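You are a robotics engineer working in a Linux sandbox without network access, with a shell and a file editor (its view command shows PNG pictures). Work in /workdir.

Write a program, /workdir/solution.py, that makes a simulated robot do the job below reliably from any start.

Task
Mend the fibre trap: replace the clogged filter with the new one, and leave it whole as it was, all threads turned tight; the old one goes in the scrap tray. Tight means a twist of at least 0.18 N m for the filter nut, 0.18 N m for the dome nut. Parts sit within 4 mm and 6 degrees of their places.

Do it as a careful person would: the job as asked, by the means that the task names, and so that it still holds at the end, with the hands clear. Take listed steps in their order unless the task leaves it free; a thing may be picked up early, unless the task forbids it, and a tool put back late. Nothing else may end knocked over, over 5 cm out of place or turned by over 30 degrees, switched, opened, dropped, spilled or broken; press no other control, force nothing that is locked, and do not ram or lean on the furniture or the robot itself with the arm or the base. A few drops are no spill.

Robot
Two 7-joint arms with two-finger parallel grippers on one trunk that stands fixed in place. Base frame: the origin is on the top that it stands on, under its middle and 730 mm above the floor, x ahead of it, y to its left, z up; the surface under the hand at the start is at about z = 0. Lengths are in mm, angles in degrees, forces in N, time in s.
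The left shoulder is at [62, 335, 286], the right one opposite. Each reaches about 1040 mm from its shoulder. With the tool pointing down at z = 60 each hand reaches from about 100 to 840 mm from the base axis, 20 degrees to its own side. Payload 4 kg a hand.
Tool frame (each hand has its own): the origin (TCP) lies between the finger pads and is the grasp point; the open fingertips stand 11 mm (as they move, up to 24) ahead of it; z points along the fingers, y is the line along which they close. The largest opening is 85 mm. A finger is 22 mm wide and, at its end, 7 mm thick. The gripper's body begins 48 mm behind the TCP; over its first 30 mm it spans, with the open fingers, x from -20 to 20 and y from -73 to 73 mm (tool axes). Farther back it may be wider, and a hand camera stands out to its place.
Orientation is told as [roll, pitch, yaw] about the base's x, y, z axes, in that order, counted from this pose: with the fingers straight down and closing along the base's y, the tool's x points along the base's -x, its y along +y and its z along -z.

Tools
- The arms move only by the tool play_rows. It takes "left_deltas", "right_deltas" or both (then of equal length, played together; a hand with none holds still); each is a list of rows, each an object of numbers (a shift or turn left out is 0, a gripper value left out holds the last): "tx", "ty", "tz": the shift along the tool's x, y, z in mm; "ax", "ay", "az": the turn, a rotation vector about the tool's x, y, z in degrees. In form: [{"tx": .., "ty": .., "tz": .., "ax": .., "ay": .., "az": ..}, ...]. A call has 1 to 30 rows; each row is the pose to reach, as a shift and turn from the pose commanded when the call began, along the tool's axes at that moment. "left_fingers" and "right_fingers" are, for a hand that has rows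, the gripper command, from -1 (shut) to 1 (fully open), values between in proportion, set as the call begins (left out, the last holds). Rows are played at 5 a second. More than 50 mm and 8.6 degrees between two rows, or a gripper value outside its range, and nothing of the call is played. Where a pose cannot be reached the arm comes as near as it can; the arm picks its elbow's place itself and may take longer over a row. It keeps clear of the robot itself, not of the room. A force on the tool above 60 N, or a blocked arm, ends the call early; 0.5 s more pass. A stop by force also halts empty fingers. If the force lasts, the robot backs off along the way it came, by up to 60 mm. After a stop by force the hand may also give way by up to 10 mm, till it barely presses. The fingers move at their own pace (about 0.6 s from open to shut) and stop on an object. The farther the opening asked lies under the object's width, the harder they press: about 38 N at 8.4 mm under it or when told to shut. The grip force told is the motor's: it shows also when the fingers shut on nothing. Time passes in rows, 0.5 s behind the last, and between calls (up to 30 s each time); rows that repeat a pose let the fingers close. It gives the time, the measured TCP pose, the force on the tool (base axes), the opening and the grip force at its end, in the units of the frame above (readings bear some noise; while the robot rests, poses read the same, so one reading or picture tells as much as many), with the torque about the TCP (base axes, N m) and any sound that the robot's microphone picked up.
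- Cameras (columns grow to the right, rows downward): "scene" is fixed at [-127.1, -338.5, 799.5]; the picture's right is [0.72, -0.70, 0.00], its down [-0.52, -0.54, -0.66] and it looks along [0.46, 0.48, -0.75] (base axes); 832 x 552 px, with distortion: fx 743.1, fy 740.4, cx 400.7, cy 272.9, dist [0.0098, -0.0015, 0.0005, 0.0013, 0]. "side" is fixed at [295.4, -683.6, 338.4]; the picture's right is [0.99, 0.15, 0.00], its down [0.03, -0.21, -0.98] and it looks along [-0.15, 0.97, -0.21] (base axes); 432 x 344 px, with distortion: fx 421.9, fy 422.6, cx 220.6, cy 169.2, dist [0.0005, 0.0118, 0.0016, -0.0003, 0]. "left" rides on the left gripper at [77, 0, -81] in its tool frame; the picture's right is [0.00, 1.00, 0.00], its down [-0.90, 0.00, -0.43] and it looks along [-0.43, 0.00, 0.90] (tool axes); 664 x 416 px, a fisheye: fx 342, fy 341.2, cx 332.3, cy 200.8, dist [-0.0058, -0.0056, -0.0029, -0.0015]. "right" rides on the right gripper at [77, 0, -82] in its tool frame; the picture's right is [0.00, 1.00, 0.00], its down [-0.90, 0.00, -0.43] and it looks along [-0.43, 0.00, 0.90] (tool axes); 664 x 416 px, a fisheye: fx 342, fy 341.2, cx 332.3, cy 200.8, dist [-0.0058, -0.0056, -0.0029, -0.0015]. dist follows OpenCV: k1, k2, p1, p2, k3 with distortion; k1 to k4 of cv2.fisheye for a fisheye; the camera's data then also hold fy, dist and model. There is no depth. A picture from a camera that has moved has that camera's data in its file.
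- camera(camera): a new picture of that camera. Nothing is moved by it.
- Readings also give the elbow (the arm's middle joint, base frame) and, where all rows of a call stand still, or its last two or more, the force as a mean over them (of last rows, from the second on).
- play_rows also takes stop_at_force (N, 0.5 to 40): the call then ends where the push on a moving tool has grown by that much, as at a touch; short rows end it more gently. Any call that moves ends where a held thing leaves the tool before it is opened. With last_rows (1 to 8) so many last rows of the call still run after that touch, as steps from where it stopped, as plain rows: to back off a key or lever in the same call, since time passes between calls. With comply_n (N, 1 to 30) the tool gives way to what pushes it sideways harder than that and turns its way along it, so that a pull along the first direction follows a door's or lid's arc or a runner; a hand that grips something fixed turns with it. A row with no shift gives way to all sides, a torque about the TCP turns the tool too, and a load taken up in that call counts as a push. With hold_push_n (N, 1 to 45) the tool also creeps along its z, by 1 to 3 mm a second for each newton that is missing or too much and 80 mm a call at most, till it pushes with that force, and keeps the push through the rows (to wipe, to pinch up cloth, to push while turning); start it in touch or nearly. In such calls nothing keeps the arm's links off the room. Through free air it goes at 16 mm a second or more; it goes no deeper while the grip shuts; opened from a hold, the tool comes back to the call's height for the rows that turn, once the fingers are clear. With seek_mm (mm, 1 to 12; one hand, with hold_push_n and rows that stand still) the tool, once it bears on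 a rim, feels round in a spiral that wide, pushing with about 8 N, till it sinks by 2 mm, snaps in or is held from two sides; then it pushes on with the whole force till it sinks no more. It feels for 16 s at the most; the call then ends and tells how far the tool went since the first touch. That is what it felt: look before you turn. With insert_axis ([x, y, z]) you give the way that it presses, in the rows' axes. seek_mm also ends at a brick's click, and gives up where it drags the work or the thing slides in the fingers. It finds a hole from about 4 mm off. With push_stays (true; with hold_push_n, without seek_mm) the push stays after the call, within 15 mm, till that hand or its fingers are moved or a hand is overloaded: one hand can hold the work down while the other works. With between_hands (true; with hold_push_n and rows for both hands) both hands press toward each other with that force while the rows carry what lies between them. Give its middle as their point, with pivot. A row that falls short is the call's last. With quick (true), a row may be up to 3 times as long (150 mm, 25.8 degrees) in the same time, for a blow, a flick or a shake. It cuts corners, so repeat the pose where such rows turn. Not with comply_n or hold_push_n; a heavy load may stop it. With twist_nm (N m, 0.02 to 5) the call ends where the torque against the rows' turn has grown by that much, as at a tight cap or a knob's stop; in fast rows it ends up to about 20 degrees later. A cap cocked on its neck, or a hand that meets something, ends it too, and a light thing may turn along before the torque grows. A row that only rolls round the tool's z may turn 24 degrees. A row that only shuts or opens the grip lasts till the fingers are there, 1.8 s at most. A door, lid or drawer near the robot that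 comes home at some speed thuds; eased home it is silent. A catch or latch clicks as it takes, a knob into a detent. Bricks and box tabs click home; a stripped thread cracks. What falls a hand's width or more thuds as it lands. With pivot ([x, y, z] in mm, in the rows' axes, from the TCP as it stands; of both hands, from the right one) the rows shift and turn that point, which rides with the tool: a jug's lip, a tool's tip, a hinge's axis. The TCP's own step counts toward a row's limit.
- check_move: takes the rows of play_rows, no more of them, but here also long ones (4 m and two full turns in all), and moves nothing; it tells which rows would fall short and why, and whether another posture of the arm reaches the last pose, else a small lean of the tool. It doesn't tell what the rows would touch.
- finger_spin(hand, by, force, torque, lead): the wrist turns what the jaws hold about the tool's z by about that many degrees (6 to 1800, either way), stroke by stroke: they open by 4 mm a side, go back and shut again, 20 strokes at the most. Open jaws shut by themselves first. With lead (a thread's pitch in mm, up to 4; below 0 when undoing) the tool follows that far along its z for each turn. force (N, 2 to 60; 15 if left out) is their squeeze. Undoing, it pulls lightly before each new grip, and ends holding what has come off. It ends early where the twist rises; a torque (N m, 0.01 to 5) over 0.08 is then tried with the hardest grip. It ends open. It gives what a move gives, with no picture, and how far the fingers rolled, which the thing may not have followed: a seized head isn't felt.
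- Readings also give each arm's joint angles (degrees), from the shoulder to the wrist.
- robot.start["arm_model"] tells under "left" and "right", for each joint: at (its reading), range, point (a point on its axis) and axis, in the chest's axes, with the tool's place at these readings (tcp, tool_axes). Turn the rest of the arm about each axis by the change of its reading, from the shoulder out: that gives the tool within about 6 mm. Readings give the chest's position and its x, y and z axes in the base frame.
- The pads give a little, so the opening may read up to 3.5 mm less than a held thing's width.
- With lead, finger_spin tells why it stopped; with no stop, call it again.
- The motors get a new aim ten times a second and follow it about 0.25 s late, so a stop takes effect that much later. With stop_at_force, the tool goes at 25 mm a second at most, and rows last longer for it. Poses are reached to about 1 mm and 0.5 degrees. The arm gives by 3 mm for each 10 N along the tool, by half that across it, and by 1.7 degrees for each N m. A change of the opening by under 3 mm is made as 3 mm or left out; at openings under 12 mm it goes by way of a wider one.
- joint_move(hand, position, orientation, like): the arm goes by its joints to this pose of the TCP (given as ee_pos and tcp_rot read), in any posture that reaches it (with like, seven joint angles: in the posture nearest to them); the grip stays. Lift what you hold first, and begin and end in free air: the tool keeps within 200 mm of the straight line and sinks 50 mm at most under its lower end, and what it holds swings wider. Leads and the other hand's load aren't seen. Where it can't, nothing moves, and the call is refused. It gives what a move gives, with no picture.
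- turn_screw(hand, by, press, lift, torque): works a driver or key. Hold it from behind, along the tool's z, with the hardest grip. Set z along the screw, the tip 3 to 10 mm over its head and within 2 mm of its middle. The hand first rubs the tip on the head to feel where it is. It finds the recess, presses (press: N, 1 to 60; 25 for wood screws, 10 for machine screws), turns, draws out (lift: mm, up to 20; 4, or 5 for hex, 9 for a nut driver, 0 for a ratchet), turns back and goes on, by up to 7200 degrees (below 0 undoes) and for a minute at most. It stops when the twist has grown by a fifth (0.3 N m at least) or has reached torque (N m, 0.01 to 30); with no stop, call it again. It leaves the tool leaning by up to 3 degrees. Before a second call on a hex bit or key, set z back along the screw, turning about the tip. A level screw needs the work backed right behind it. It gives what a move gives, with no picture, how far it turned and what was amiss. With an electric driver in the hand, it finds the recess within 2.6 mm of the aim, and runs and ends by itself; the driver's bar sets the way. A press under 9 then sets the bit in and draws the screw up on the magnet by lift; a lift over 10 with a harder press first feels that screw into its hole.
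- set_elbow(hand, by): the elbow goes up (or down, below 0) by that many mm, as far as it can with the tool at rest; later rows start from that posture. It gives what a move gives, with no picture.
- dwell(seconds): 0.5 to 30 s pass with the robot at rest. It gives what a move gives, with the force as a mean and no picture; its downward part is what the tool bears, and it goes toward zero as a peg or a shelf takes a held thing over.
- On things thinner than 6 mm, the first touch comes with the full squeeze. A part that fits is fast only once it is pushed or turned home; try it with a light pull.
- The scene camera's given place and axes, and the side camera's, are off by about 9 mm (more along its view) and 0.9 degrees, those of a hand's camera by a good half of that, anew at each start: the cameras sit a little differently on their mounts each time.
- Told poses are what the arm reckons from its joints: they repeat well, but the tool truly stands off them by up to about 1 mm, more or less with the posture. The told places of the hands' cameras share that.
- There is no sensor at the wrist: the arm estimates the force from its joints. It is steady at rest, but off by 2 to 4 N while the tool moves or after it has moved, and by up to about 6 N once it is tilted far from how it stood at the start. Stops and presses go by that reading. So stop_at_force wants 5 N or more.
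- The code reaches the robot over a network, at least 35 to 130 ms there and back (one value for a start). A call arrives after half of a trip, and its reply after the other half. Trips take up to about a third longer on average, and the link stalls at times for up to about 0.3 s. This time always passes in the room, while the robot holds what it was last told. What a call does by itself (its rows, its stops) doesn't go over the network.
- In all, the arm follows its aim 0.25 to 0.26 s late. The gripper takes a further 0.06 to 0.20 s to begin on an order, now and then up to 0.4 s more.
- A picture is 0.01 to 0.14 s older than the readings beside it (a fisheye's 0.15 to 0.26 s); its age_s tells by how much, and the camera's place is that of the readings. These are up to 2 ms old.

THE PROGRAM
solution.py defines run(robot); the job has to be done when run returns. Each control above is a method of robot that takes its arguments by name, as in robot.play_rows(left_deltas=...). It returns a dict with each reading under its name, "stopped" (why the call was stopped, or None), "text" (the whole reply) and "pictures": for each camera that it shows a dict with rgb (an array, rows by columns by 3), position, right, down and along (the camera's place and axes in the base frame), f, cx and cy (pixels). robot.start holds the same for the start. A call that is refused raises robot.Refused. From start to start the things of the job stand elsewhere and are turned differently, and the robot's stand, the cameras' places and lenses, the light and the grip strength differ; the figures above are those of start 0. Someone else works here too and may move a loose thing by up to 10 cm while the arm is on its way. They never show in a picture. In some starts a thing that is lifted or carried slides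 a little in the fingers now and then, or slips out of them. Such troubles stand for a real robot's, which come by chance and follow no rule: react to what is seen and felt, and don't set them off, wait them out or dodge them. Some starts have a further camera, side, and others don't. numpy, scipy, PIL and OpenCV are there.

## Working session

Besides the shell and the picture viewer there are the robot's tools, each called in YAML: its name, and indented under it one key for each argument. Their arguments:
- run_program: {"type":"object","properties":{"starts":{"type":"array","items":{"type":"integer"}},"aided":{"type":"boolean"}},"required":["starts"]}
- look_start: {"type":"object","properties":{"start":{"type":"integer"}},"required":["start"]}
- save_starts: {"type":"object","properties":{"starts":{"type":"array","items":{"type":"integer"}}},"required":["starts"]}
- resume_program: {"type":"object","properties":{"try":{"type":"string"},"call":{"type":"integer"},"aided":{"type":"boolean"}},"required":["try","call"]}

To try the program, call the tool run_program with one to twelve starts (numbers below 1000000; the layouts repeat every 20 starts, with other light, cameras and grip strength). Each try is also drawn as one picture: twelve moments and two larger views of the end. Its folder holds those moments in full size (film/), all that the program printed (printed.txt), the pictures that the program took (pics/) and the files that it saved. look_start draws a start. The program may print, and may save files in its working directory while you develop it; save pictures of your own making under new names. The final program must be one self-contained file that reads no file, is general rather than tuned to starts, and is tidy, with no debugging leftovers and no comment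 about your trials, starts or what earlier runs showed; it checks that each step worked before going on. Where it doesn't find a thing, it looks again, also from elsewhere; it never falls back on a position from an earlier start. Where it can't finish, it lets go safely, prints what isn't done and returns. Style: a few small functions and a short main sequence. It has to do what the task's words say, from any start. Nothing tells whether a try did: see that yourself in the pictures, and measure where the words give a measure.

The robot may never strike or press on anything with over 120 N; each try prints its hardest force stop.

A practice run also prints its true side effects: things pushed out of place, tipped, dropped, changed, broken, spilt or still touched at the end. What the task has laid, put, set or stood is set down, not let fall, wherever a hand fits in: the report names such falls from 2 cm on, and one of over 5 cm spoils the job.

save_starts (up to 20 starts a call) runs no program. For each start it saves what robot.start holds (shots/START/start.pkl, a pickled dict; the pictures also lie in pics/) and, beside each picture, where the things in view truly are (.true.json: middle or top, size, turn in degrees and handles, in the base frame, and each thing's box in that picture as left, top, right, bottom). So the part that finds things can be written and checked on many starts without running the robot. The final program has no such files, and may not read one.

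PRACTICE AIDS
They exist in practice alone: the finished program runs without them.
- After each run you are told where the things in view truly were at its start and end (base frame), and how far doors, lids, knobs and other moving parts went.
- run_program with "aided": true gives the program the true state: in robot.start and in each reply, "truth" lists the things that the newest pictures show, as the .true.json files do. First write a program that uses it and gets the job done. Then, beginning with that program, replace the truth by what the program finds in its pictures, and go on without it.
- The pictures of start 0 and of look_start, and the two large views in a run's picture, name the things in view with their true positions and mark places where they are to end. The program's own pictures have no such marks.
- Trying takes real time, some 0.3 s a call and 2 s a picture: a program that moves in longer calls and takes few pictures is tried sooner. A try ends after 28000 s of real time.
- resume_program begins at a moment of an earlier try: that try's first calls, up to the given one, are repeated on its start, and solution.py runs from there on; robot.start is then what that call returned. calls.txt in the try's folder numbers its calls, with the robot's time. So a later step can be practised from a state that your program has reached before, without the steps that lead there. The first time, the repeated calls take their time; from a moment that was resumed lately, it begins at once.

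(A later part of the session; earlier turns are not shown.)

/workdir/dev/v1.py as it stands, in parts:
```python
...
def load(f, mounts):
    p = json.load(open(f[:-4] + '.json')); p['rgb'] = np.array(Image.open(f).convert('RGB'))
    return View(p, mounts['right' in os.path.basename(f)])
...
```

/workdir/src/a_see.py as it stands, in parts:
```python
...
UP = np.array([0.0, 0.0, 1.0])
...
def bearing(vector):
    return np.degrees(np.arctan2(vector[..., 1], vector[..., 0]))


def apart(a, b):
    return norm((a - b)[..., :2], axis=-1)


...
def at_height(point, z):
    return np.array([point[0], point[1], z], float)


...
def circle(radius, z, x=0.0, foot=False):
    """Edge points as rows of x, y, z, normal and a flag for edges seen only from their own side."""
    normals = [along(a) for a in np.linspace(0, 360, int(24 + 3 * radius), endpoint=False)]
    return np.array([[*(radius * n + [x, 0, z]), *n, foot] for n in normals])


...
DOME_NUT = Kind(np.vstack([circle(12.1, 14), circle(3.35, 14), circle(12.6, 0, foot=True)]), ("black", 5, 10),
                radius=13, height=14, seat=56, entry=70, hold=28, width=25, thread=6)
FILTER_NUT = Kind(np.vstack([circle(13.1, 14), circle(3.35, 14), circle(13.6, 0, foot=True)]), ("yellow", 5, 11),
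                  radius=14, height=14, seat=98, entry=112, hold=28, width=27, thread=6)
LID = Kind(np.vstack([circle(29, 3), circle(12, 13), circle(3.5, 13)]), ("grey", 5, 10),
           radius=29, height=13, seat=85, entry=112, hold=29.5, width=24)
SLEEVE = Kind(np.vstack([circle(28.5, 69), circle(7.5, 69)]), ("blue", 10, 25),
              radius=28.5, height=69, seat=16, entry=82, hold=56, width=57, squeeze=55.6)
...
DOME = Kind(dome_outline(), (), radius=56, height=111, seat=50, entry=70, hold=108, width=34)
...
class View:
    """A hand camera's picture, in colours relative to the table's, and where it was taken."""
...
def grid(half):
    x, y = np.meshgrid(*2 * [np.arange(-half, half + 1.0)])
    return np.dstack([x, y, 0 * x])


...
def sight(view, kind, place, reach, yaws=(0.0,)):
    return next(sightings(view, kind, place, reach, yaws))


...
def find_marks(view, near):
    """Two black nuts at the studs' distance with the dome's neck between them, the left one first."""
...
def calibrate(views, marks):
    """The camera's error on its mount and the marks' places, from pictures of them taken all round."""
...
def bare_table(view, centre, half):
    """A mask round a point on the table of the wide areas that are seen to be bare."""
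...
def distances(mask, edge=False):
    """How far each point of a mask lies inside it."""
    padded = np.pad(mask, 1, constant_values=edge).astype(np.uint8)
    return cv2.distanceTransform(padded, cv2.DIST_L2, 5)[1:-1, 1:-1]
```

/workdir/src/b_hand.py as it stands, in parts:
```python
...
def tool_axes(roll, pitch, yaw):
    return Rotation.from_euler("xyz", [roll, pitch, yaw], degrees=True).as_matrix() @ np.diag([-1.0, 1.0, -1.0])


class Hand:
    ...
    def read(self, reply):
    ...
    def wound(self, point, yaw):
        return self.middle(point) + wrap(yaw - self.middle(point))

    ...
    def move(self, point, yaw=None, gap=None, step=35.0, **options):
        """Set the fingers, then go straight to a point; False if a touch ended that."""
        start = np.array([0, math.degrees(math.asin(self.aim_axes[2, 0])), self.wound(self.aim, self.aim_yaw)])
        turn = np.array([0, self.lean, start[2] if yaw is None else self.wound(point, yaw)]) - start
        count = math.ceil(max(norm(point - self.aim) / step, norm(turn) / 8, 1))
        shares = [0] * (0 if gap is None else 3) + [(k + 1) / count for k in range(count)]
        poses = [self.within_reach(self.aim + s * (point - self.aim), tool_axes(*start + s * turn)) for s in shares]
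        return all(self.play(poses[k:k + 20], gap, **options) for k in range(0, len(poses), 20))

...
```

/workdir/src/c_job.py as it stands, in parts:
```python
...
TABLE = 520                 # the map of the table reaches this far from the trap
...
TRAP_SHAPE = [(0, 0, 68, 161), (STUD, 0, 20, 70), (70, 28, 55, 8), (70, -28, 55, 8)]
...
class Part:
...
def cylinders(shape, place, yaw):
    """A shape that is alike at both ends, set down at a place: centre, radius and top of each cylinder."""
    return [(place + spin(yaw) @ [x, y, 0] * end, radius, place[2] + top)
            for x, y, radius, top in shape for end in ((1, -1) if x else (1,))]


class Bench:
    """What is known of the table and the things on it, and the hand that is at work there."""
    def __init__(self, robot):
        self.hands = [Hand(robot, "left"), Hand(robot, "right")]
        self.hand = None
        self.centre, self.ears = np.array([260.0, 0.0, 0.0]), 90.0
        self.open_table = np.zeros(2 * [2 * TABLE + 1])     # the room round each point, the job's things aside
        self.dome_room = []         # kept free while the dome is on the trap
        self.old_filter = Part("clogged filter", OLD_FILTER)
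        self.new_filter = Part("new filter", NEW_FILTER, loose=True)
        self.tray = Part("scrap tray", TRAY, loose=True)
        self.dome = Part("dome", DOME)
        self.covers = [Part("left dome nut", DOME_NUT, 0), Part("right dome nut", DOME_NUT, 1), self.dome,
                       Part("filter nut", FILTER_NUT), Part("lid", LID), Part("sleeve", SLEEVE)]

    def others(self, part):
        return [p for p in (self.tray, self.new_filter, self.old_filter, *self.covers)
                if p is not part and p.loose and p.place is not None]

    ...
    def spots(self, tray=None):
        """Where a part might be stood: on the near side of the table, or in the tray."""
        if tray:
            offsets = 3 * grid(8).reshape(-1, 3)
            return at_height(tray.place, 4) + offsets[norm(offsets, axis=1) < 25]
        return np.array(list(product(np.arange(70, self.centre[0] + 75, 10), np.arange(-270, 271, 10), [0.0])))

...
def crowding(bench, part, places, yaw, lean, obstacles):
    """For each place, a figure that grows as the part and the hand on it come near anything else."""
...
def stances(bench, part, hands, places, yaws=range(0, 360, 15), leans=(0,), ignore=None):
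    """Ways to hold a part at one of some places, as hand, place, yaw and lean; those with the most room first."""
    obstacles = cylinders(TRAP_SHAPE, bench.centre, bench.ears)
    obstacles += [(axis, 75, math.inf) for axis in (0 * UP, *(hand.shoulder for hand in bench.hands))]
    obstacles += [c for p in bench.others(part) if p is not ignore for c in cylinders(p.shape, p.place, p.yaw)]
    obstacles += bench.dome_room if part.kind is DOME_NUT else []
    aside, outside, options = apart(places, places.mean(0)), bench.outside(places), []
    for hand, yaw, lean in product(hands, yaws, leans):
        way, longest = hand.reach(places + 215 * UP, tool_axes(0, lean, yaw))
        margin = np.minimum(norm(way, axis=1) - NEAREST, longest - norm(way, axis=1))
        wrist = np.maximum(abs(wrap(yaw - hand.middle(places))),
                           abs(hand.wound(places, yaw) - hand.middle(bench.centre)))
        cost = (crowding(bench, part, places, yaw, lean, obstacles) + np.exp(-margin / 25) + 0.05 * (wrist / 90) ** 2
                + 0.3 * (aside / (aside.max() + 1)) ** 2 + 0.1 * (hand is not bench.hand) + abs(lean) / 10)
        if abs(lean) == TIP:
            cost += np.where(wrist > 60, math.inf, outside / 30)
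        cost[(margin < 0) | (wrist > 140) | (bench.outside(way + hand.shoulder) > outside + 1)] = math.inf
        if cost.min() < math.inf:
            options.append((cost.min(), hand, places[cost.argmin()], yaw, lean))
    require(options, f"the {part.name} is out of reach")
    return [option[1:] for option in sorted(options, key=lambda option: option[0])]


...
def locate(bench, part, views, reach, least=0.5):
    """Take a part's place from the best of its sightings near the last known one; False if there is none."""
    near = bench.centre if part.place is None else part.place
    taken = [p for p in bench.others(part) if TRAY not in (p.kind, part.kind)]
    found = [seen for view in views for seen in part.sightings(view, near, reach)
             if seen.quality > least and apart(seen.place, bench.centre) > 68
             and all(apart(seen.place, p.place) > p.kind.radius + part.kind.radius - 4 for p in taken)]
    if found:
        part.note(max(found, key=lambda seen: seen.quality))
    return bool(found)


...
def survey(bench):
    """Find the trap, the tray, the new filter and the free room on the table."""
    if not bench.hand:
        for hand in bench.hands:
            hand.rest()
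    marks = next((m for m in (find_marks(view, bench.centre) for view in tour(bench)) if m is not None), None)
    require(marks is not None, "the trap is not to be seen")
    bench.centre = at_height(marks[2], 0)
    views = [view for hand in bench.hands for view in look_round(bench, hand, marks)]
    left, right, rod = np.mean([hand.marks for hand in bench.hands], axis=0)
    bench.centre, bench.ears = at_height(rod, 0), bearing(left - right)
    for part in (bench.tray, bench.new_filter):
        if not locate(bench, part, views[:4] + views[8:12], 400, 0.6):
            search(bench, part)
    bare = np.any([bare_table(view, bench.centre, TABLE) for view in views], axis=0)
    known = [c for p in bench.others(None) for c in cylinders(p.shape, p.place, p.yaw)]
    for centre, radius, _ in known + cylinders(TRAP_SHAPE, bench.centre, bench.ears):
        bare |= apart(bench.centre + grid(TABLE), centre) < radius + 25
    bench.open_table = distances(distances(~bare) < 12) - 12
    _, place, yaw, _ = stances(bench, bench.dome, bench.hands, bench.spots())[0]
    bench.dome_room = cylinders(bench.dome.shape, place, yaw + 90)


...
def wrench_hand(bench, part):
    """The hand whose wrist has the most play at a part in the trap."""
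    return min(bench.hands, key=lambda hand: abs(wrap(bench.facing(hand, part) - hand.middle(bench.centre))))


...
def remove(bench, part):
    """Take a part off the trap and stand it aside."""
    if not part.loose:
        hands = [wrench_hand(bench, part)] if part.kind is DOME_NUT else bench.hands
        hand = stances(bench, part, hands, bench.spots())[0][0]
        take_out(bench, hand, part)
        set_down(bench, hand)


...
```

View /workdir/dev/m.png

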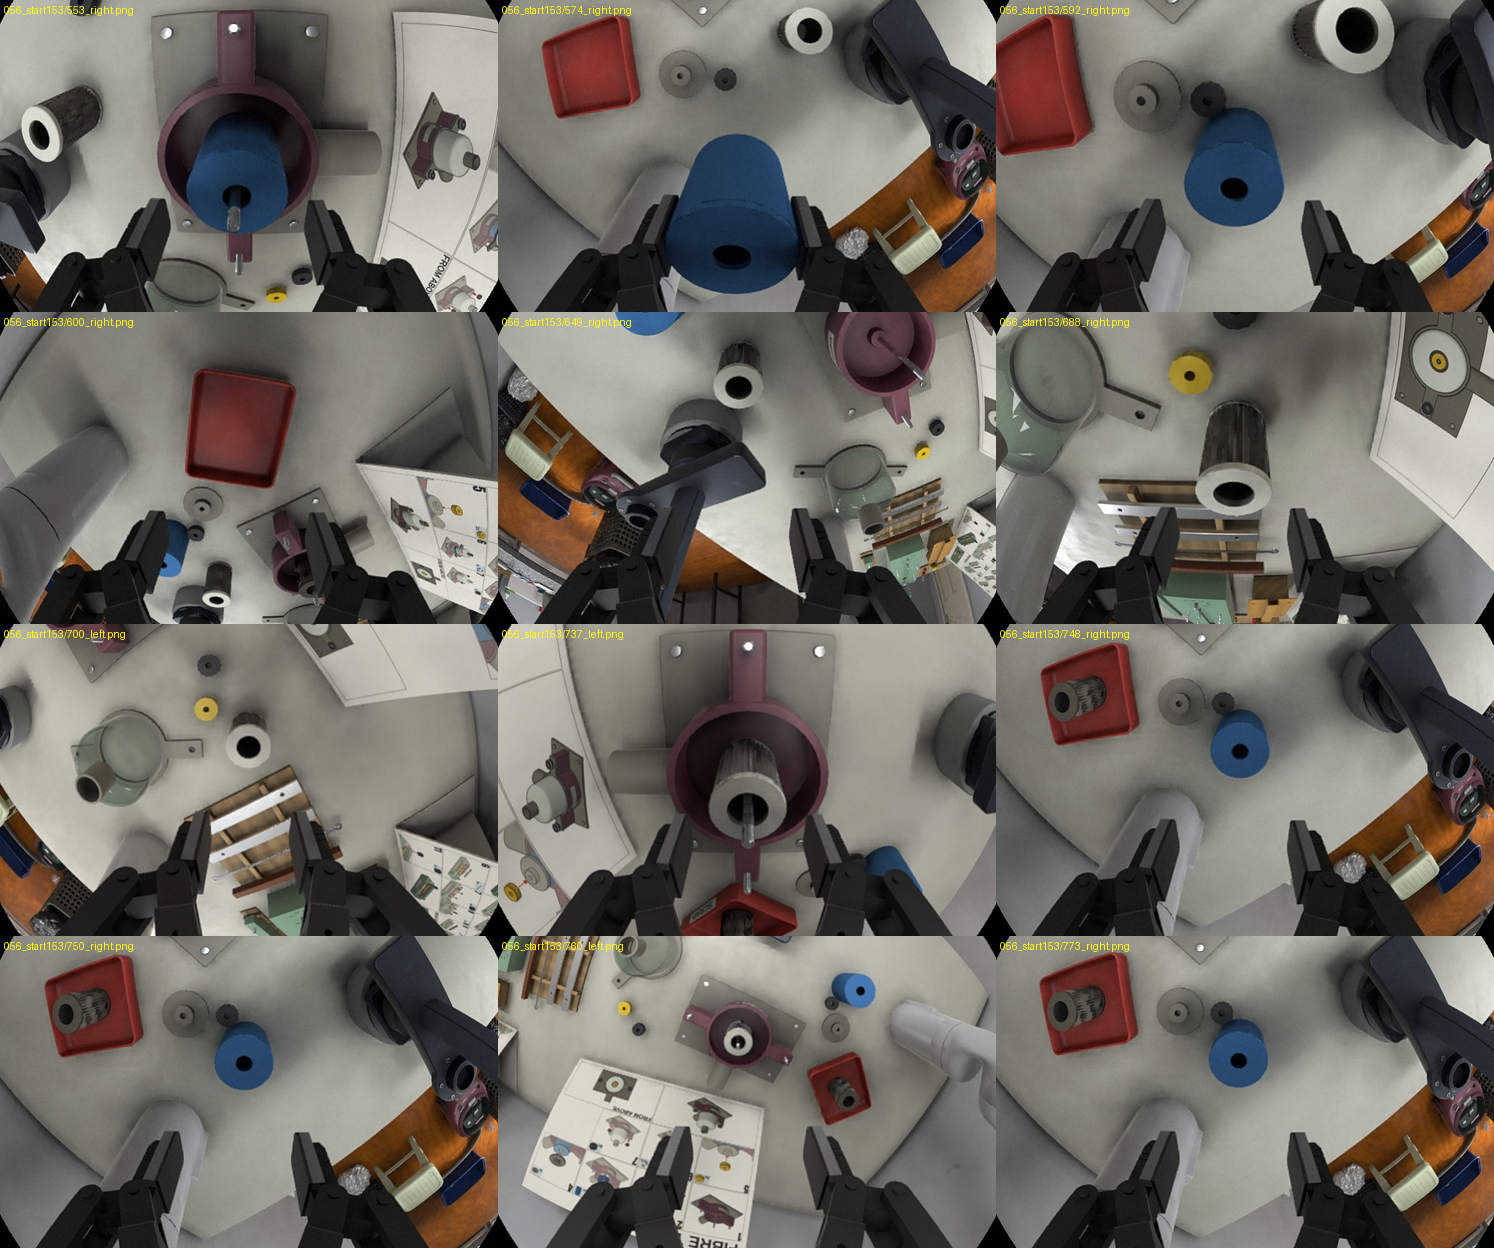

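View /workdir/dev/m1.png

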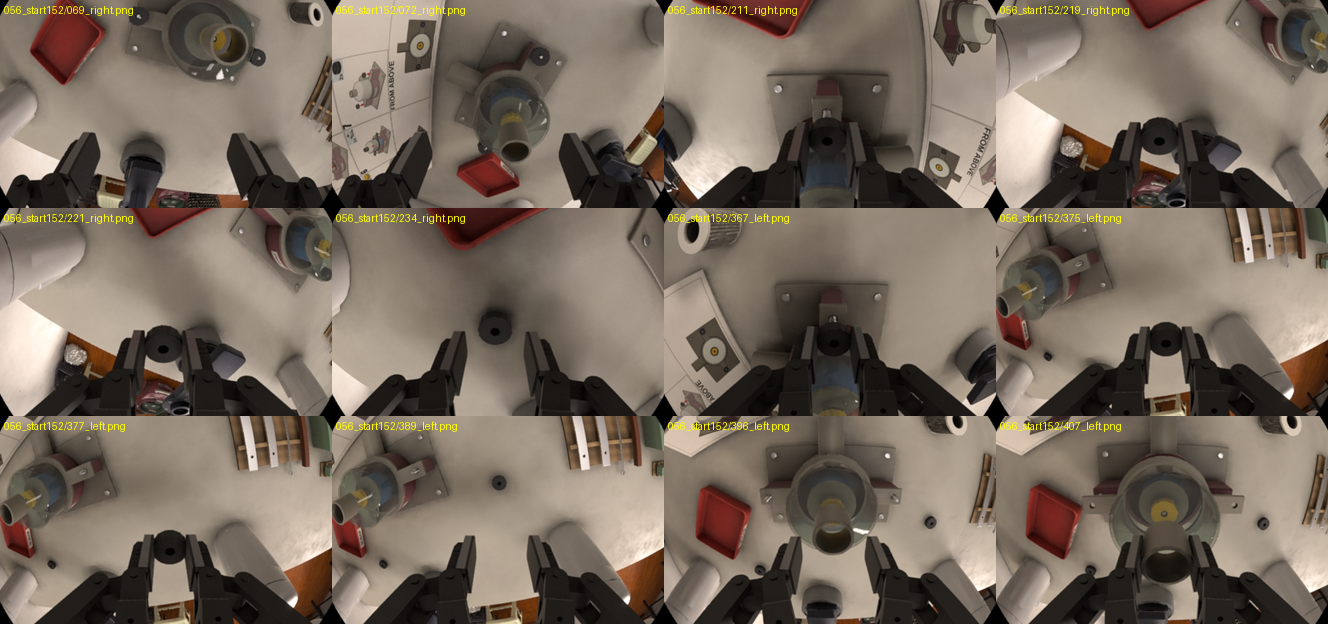

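```bash
cd /workdir && cat runs/056_start153/pics/748_right.json | head -c 900; echo; cat > dev/off_survey.py <<'E'
"""redo the survey of finished runs from their pictures -> dev/surveys.pkl"""
import pickle,glob,sys,json,os,numpy as np
from PIL import Image
from multiprocessing import Pool
exec(open('/workdir/src/a_see.py').read()+open('/workdir/src/b_hand.py').read()+open('/workdir/src/c_job.py').read())
cv2.setNumThreads(1)
class R: start=pickle.load(open(sorted(glob.glob('/workdir/shots/*/start.pkl'))[0],'rb'))
def view(f,mount=np.zeros(6)):
    d=json.load(open(f[:-4]+'.json')); d['rgb']=np.array(Image.open(f).convert('RGB')); return View(d,mount)
def pics(run): return sorted((f for f in glob.glob(f'runs/{run}/pics/*.png') if not os.path.basename(f).startswith('000_')),key=lambda f:int(os.path.basename(f).split('_')[0]))
def one(run):
    P=pics(run); b=Bench(R)
    for k in range(6):
        marks=find_marks(view(P[k]),b.centre)
        if marks is not None: break
    b.centre=at_height(marks[2],0); views=[view(f) for f in P[k+1:k+17]]
    for h,vs in zip(b.hands,(views[:8],views[8:])):
        h.mount,m=calibrate(vs,marks); h.marks=np.array([*m[:2],m[:2].mean(0)])
    left,right,rod=np.mean([h.marks for h in b.hands],axis=0)
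    b.centre,b.ears=at_height(rod,0),bearing(left-right)
    for part in (b.tray,b.new_filter): assert locate(b,part,views[:4]+views[8:12],400,0.6)
    bare=np.any([bare_table(v,b.centre,TABLE) for v in views],axis=0)
    known=[c for p in b.others(None) for c in cylinders(p.shape,p.place,p.yaw)]
    for centre,radius,_ in known+cylinders(TRAP_SHAPE,b.centre,b.ears): bare|=apart(b.centre+grid(TABLE),centre)<radius+25
    return run,dict(centre=b.centre,ears=b.ears,open=(distances(distances(~bare)<12)-12).astype(np.float32),tray=(b.tray.place,b.tray.yaw),new=b.new_filter.place,mounts=[h.mount for h in b.hands],marks=[h.marks for h in b.hands])
if __name__=='__main__':
    runs=[os.path.basename(r) for r in sorted(glob.glob('runs/05[56]_start*'))]
    with Pool(4) as p: pickle.dump(dict(p.map(one,runs)),open('dev/surveys.pkl','wb'))
E
nproc; time python3 dev/off_survey.py
```

```text
{"position": [129.1, 113.8, 296.8], "right": [-0.7064, -0.7078, 0.0004], "down": [-0.6392, 0.6382, 0.4292], "along": [-0.3041, 0.303, -0.9032], "f": 342.0, "cx": 332.3, "cy": 200.8, "fy": 341.2, "dist": [-0.0058, -0.0056, -0.0029, -0.0015], "model": "fisheye", "age_s": 0.222}
2
real	4m9.517s
user	7m43.171s
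sys	0m27.690s
```

```bash
cd /workdir && cat > dev/plan.py <<'E'
"""simulate the choice of spots on the saved surveys"""
import pickle,glob,sys,numpy as np
S=sys.argv[1] if len(sys.argv)>1 else 'src'
exec(''.join(open(f'/workdir/{S}/{n}.py').read() for n in ('a_see','b_hand','c_job')))
class R: start=pickle.load(open(sorted(glob.glob('/workdir/shots/*/start.pkl'))[0],'rb'))
def bench_of(st):
    b=Bench(R); b.centre,b.ears,b.open_table=st['centre'],st['ears'],st['open']
    b.tray.place,b.tray.yaw=st['tray']; b.new_filter.place=st['new']
    _,place,yaw,_=stances(b,b.dome,b.hands,b.spots())[0]
    b.dome_room=cylinders(b.dome.shape,place,yaw+90)
    b.hand=b.hands[1]
    return b
def gaps(b,part,p,yaw):
    obst=cylinders(TRAP_SHAPE,b.centre,b.ears)+[(a,75,math.inf) for a in (0*UP,*(h.shoulder for h in b.hands))]+[c for q in b.others(part) for c in cylinders(q.shape,q.place,q.yaw)]
    own=cylinders(part.shape,p,yaw+90)
    parts=[c for q in b.others(part) if q is not b.tray for c in cylinders(q.shape,q.place,q.yaw)]
    return crowding(b,part,p[None],yaw,0,obst)[0], min(apart(c,d)-r-s for c,r,_ in own for d,s,_ in parts)
def plan(st):
    b=bench_of(st); out=[]
    for part in b.covers:
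        hands=[wrench_hand(b,part)] if part.kind is DOME_NUT else b.hands
        h=b.hand=stances(b,part,hands,b.spots())[0][0]
        _,p,yaw,_=stances(b,part,[h],b.spots())[0]
        c,g=gaps(b,part,p,yaw)
        part.loose,part.place,part.yaw=True,p,yaw+90
        out.append('%s(%3d,%4d) c%.1f g%3d'%(h.side[0],p[0],p[1],c,g))
    return b,out
if __name__=='__main__':
    import matplotlib; 
E
sed -i '$d' dev/plan.py && cat >> dev/plan.py <<'E'
    ims=[]
    for run,st in sorted(pickle.load(open('dev/surveys.pkl','rb')).items())[:20]:
        b,out=plan(st); print(run[-3:],*out,sep=' | ')
        im=cv2.cvtColor(np.clip(b.open_table*4+60*(b.open_table>0),0,255).astype(np.uint8),cv2.COLOR_GRAY2BGR)
        def draw(cs,col):
            for c,r,_ in cs: cv2.circle(im,tuple(int(v) for v in (c-b.centre+TABLE)[:2]),int(r),col,3)
        draw(cylinders(TRAP_SHAPE,b.centre,b.ears),(0,0,160)); draw([(a,75,0) for a in (0*UP,*(h.shoulder for h in b.hands))],(0,160,0))
        for q,col in zip([b.tray,b.new_filter,*b.covers],[(0,0,255),(200,0,200),(0,0,0),(0,0,0),(100,160,100),(0,200,255),(120,120,120),(255,0,0)]): draw(cylinders(q.shape,q.place,q.yaw),col)
        x0,y0=int(TABLE-b.centre[0]),int(TABLE-b.centre[1])
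        im=im[y0-420:y0+420,max(x0-60,0):x0+560]; im=cv2.resize(im.transpose(1,0,2)[::-1,::-1],(378,279)); cv2.putText(im,run[-3:],(5,20),0,0.6,(0,140,255),2); ims.append(im)
    cv2.imwrite('dev/m.png',np.vstack([np.hstack(ims[k:k+4]) for k in range(0,20,4)]))
E
time python3 dev/plan.py
```

```text
140 | r(230, 220) c0.2 g353 | l(300, 200) c1.1 g 46 | l(160,-180) c0.2 g 57 | r( 90, 150) c0.3 g129 | r(160, 200) c0.9 g 30 | r(220, 270) c0.9 g  9
141 | r(310, 140) c0.7 g323 | l(100,-150) c0.3 g 99 | r(150, 180) c0.3 g 95 | r(250, 200) c0.9 g 31 | l(290,-230) c0.7 g 20 | l(150,-190) c0.9 g 22
142 | r( 90, 150) c0.3 g221 | l(180,-180) c0.2 g 67 | l(310,-170) c0.3 g 54 | l( 70,-170) c0.7 g 39 | r(130, 180) c1.9 g  8 | l(130,-170) c1.8 g  9
143 | r(250, 260) c0.1 g433 | l(360, 270) c0.0 g 84 | r(110, 140) c0.4 g115 | l(250,-250) c0.3 g 97 | l(120,-120) c0.7 g 22 | l(200,-230) c1.1 g 11
144 | r(120, 150) c0.2 g295 | l(100,-120) c1.7 g 24 | l(240,-240) c0.4 g 28 | r(160, 180) c0.9 g 23 | r( 70, 170) c1.1 g 11 | r(120, 100) c2.0 g  8
145 | r(230, 230) c0.1 g331 | l(280,-180) c0.3 g 59 | l(100,-170) c0.7 g 24 | r( 90, 150) c0.3 g134 | r(160, 200) c0.9 g 34 | r(280, 210) c0.9 g 12
146 | r(310, 120) c0.5 g335 | l(290,-250) c0.2 g210 | r(150, 140) c0.2 g 44 | l(220,-270) c0.4 g 45 | r(200, 230) c1.4 g 17 | l(180,-230) c1.8 g 14
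147 | r( 70, 160) c0.6 g429 | l(100,-150) c0.3 g142 | r(210, 190) c0.3 g 45 | l(230,-200) c0.4 g 42 | l(300,-230) c0.7 g 33 | l(150,-190) c0.7 g 22
148 | r(350, 110) c0.3 g399 | l(130,-140) c0.3 g 67 | r(150, 130) c0.1 g131 | l(240,-250) c0.3 g128 | l(330,-250) c0.4 g 47 | l(180,-210) c0.7 g 29
149 | r( 80, 150) c0.5 g250 | l( 90,-160) c0.4 g 48 | l(310,-170) c0.3 g 75 | l(200,-200) c1.4 g 44 | l(140,-200) c2.5 g 17 | l(110,-110) c2.3 g  4
150 | r(260, 260) c0.1 g468 | l( 80,-160) c0.5 g164 | r(190, 160) c0.1 g 53 | r(310, 260) c0.8 g 23 | l(200,-270) c1.5 g 15 | r(290, 200) c1.3 g 18
151 | r(160, 130) c0.0 g346 | l(280,-180) c0.3 g 41 | l(160,-120) c0.1 g 65 | r(210, 200) c0.1 g 59 | r( 90, 150) c0.4 g 30 | r(170,  60) c0.5 g 29
152 | r(100, 140) c0.3 g426 | l(220,-220) c0.2 g158 | l(110,-140) c0.4 g 67 | l(300,-230) c0.2 g 53 | r(150,  80) c1.0 g 36 | r(360,-250) c0.6 g 20
153 | r(110, 160) c0.6 g 64 | l(310,-150) c0.4 g269 | l(160,-180) c0.2 g 73 | l(280,-190) c1.3 g 23 | r( 70, 180) c2.0 g  2 | r(150, 190) c1.8 g  8
154 | r( 90, 150) c0.3 g383 | l(100,-150) c0.4 g 92 | l(260,-190) c0.3 g 43 | r(210, 220) c0.4 g111 | r(140, 190) c1.2 g 22 | l(130,-110) c1.6 g  8
155 | r( 90, 150) c0.3 g336 | l(110,-140) c0.2 g 67 | l(310,-180) c0.3 g 49 | r(210, 210) c0.4 g107 | r(140, 190) c1.2 g 22 | r(310, 190) c1.1 g 59
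156 | r(390, 170) c0.1 g354 | l(160,-130) c0.0 g184 | r(160, 120) c0.1 g135 | l(220,-200) c0.1 g 65 | l(170, -60) c0.5 g 28 | l( 90,-150) c0.3 g 31
157 | r(130, 150) c0.1 g260 | l( 80,-150) c0.6 g 42 | l(330,-190) c0.2 g 50 | r(180, 200) c0.4 g 43 | r( 70, 160) c0.8 g 18 | l(150, -80) c1.1 g 14
158 | r(120, 140) c0.1 g339 | l(350,-170) c0.1 g100 | l(140,-140) c0.2 g 37 | l(290,-180) c0.5 g 33 | r( 70, 170) c0.8 g 16 | r(360, 210) c0.9 g208
159 | r(150, 130) c0.1 g276 | l(290,-130) c0.2 g 61 | l(170,-110) c0.0 g 52 | r(190, 200) c0.2 g 53 | r(250, 260) c0.2 g 41 | r( 90, 150) c0.4 g 21
real	0m54.934s
user	0m54.204s
sys	0m0.463s
```

View /workdir/dev/m.png

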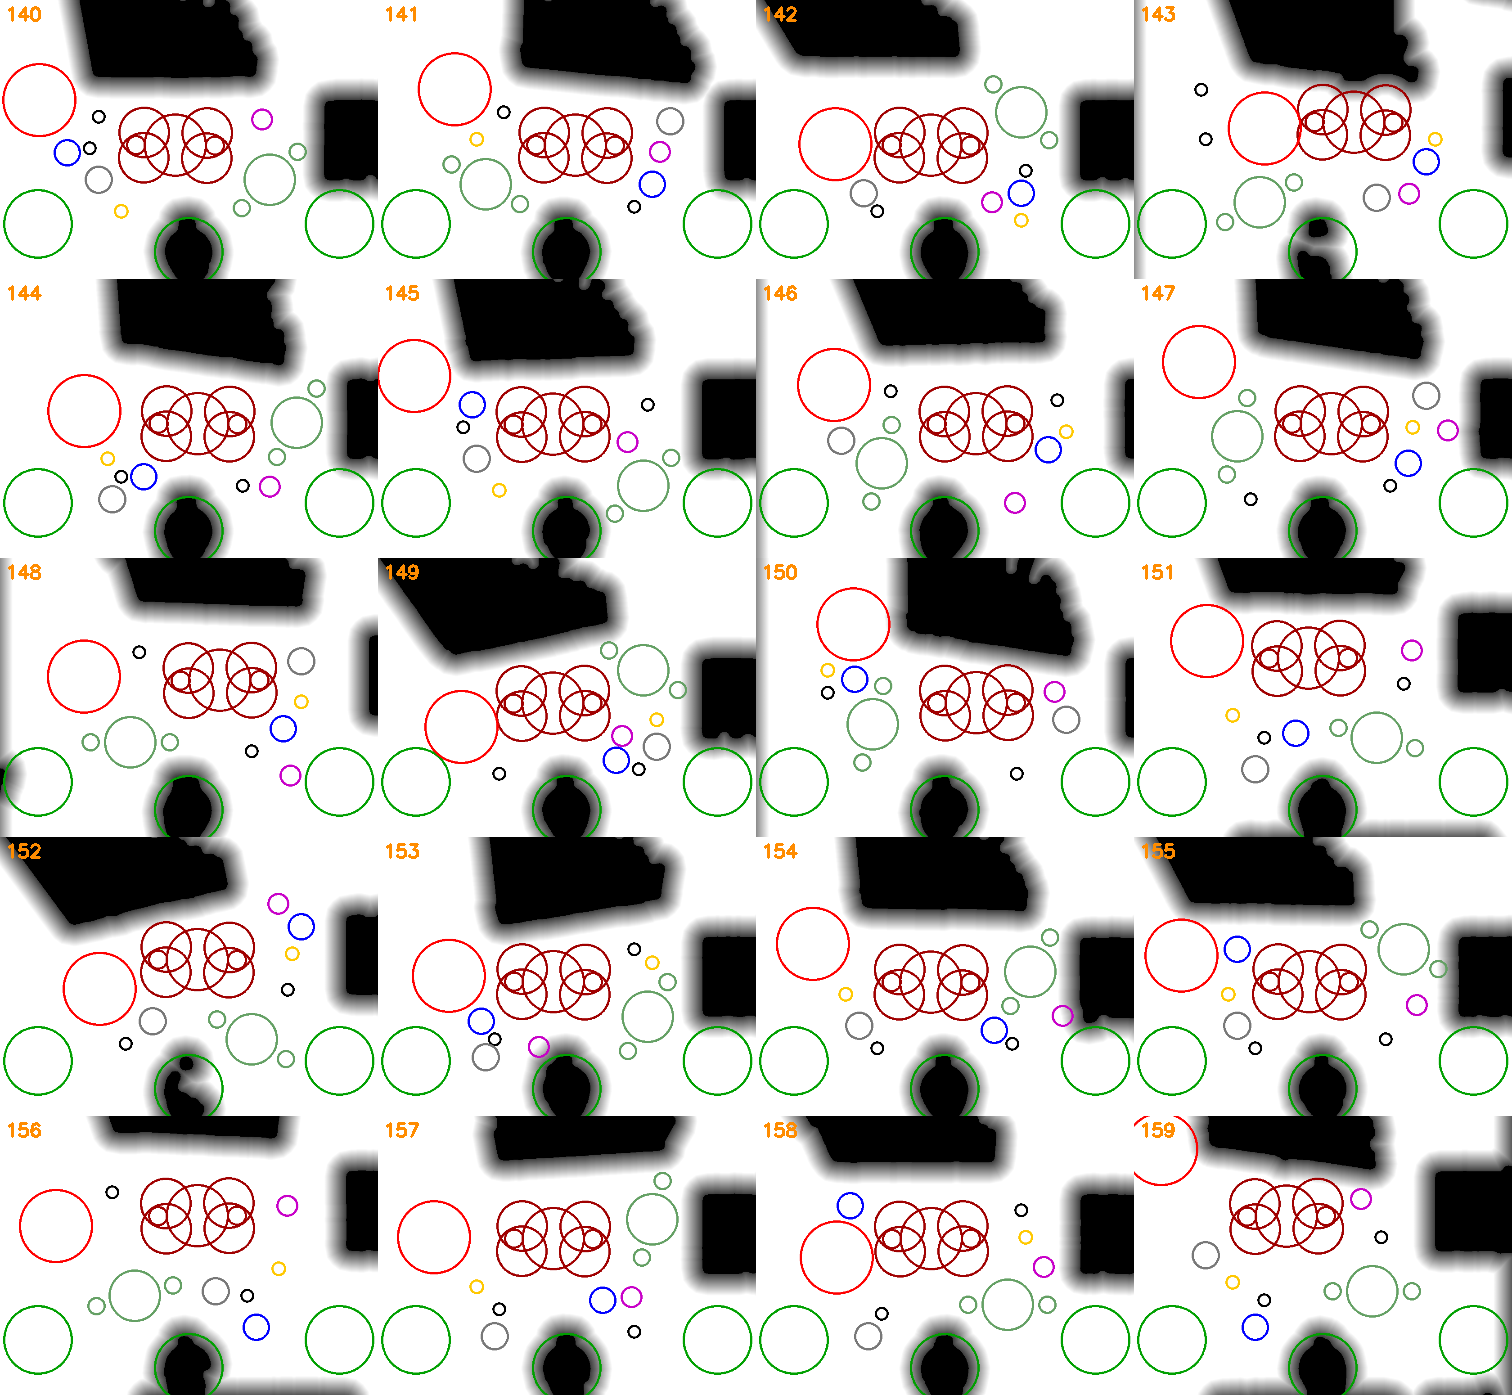

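```bash
cd /workdir && cat > dev/t153.py <<'E'
exec(open('dev/off_survey.py').read().split("if __name__")[0])
st=pickle.load(open('dev/surveys.pkl','rb'))['056_start153']; d='runs/056_start153/pics/'
for f,k in (('215_right',1),('574_right',1),('592_right',1),('748_right',1),('750_right',1),('760_left',0)):
    v=view(d+f+'.png',st['mounts'][k])
    n=sight(v,DOME_NUT,np.array([110.,160,0]),12); s=sight(v,SLEEVE,np.array([72.,168,0]),8)
    print(f,'nut',n.place.round(1),'%.2f'%n.quality,'sleeve',s.place.round(1),'%.2f'%s.quality)
E
python3 dev/t153.py
python3 - <<'E'
def sub(path,old,new):
    s=open(path).read(); assert s.count(old)==1,(old,s.count(old)); open(path,'w').write(s.replace(old,new))
B,C='src/b_hand.py','src/c_job.py'
sub(B,"""        start = np.array([0, math.degrees(math.asin(self.aim_axes[2, 0])), self.wound(self.aim, self.aim_yaw)])
""","""        roll, pitch, _ = Rotation.from_matrix(self.aim_axes @ tool_axes(0, 0, 0)).as_euler("xyz", degrees=True)
        start = np.array([roll, pitch, self.wound(self.aim, self.aim_yaw)])
""")
sub(C,"""        self.dome_room = []         # kept free while the dome is on the trap
""","""        self.berths = {}            # room on the table that is kept free for the large parts
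""")
sub(C,"""        self.dome = Part("dome", DOME)
        self.covers = [Part("left dome nut", DOME_NUT, 0), Part("right dome nut", DOME_NUT, 1), self.dome,
                       Part("filter nut", FILTER_NUT), Part("lid", LID), Part("sleeve", SLEEVE)]
""","""        self.dome, self.lid, self.sleeve = Part("dome", DOME), Part("lid", LID), Part("sleeve", SLEEVE)
        self.covers = [Part("left dome nut", DOME_NUT, 0), Part("right dome nut", DOME_NUT, 1), self.dome,
                       Part("filter nut", FILTER_NUT), self.lid, self.sleeve]
""")
sub(C,"""    obstacles += bench.dome_room if part.kind is DOME_NUT else []
""","""    obstacles += [c for p, berth in bench.berths.items() if p is not part for c in berth]
""")
sub(C,"""    _, place, yaw, _ = stances(bench, bench.dome, bench.hands, bench.spots())[0]
    bench.dome_room = cylinders(bench.dome.shape, place, yaw + 90)
""","""    for part in (bench.dome, bench.sleeve, bench.lid):
        _, place, yaw, _ = stances(bench, part, bench.hands, bench.spots())[0]
        bench.berths[part] = cylinders(part.shape, place, yaw + 90)
""")
sub(C,"""    if not part.loose:
        hands = [wrench_hand""","""    bench.berths.pop(part, None)
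    if not part.loose:
        hands = [wrench_hand""")
sub(C,"p.kind.radius + part.kind.radius - 4 for","0.7 * (p.kind.radius + part.kind.radius) for")
sub('dev/plan.py',"""    _,place,yaw,_=stances(b,b.dome,b.hands,b.spots())[0]
    b.dome_room=cylinders(b.dome.shape,place,yaw+90)
    b.hand=b.hands[1]
""","""    b.hand=b.hands[1]
    for part in (b.dome,b.sleeve,b.lid):
        _,place,yaw,_=stances(b,part,b.hands,b.spots())[0]
        b.berths[part]=cylinders(part.shape,place,yaw+90)
""")
sub('dev/plan.py',"""        hands=[wrench""","""        b.berths.pop(part,None)
        hands=[wrench""")
E
time python3 dev/plan.py
```

```text
215_right nut [108.6 158.9   0. ] 0.76 sleeve [ 71.5 160.2   0. ] -0.00
574_right nut [108.6 159.3   0. ] 0.84 sleeve [ 66.6 168.4   0. ] 0.03
592_right nut [112.7 156.5   0. ] 0.67 sleeve [ 72.6 167.6  -0. ] 0.87
748_right nut [112.9 156.5  -0. ] 0.68 sleeve [ 72.4 168.   -0. ] 0.93
750_right nut [112.8 156.5  -0. ] 0.68 sleeve [ 72.4 168.   -0. ] 0.93
760_left nut [111.7 155.8  -0. ] 0.69 sleeve [ 71.3 167.6  -0. ] 0.93
140 | r(150, 200) c0.8 g356 | l(310, 200) c1.3 g134 | l(160,-180) c0.2 g 57 | r(200, 270) c1.0 g 59 | r( 90, 150) c0.4 g 36 | r(240, 220) c0.5 g 21
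141 | r(310, 140) c0.7 g323 | l(160,-200) c1.1 g 27 | r(150, 180) c0.3 g 95 | r(250, 200) c0.9 g 31 | l(290,-230) c0.7 g 20 | l(100,-150) c0.3 g 36
142 | r(140, 190) c1.7 g261 | l( 70,-170) c0.6 g 40 | l(310,-170) c0.2 g132 | l(130,-150) c1.9 g 13 | l(190,-180) c0.7 g 24 | r( 80, 150) c0.5 g 30
143 | r(190, 230) c0.9 g392 | l(250,-250) c0.3 g 98 | r(110, 140) c0.5 g 51 | l(120,-120) c0.6 g 37 | l(360, 270) c0.0 g132 | r(260, 270) c0.2 g 39
144 | r(170, 180) c0.9 g331 | l(310, 130) c1.8 g122 | l(240,-240) c0.4 g 28 | r( 70, 180) c1.0 g 73 | l(100,-120) c2.2 g  8 | r(120, 130) c0.5 g 28
145 | r(300,-160) c0.3 g 71 | l(250,-190) c0.9 g 32 | l(100,-170) c0.7 g 24 | r(150, 200) c0.8 g295 | r( 90, 150) c0.4 g 35 | r(240, 230) c0.2 g 52
146 | r(310, 120) c0.5 g335 | l(120,-170) c1.7 g 23 | r(150, 140) c0.2 g 44 | r(200, 230) c1.1 g 32 | l(210,-270) c0.6 g 92 | l(300,-250) c0.2 g 34
147 | r( 70, 160) c0.6 g429 | l(180,-200) c0.6 g 54 | r(210, 190) c0.3 g 45 | r(250, 270) c1.5 g 19 | l(280,-210) c0.6 g 37 | l(100,-150) c0.3 g 52
148 | r(360,-270) c0.2 g252 | l(240,-250) c0.3 g 95 | r(150, 130) c0.1 g238 | l(180,-220) c0.7 g 40 | l(130,-130) c0.4 g 59 | r(350, 110) c0.4 g116
149 | r(280, 270) c2.8 g374 | l(200,-200) c1.0 g 50 | l(310,-170) c0.4 g 45 | l(170,-170) c2.9 g 12 | l( 80,-160) c0.5 g 41 | r( 80, 150) c0.6 g191
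150 | r(310, 240) c0.8 g451 | l(200,-260) c1.3 g 28 | r(180, 150) c0.1 g 89 | r(310, 140) c1.2 g 14 | l( 80,-160) c0.6 g114 | r(240, 260) c0.2 g 31
151 | r(170, -30) c0.4 g214 | l(260,-170) c0.1 g 63 | r(150, 120) c0.1 g 46 | l(100,-160) c0.2 g120 | r(230, 230) c0.2 g 51 | l(180,-120) c0.1 g 46
152 | r(350,-240) c0.3 g 38 | l(300,-230) c0.5 g 24 | l(110,-140) c0.4 g141 | r(150,  90) c0.8 g121 | r( 90, 150) c0.5 g 41 | l(220,-220) c0.2 g 39
153 | r(310,-210) c0.3 g313 | l(260,-170) c0.7 g 38 | l(140,-170) c0.3 g 51 | r(160, 200) c1.8 g117 | l(310,-140) c1.4 g 16 | r(100, 160) c0.7 g 29
154 | r(290, 190) c1.4 g434 | l(100,-150) c0.4 g 92 | l(260,-190) c0.3 g 43 | l( 70,-170) c1.5 g  9 | r(200, 220) c0.6 g 52 | r(100, 150) c0.3 g 64
155 | r(210, 210) c0.4 g384 | l(310, 190) c0.9 g 75 | l(310,-180) c0.3 g 49 | l( 70,-180) c0.9 g 83 | l(130,-130) c0.6 g 35 | r(100, 150) c0.3 g 83
156 | r(390, 170) c0.1 g354 | l(170, -50) c0.5 g219 | r(160, 130) c0.1 g 64 | r(260, 180) c0.5 g 41 | l(230,-210) c0.1 g 79 | l(150,-140) c0.1 g 48
157 | r(200, 210) c0.5 g321 | l( 80,-150) c0.6 g 42 | r(110, 140) c0.4 g 45 | r(360, 190) c0.8 g134 | l(240,-180) c0.3 g 39 | l(340,-160) c0.2 g 44
158 | r(360, 220) c0.6 g425 | l(290,-190) c0.4 g 37 | l(140,-140) c0.2 g 37 | l(290,-140) c1.3 g 23 | l(360,-180) c0.3 g 28 | r(120, 140) c0.1 g146
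159 | r(300,-130) c0.3 g 52 | l(370, 270) c0.2 g320 | l(180,-110) c0.0 g 52 | r(170,  50) c0.6 g 40 | r(220, 240) c0.2 g110 | r(140, 140) c0.1 g 52
real	1m7.925s
user	1m7.698s
sys	0m0.288s
```

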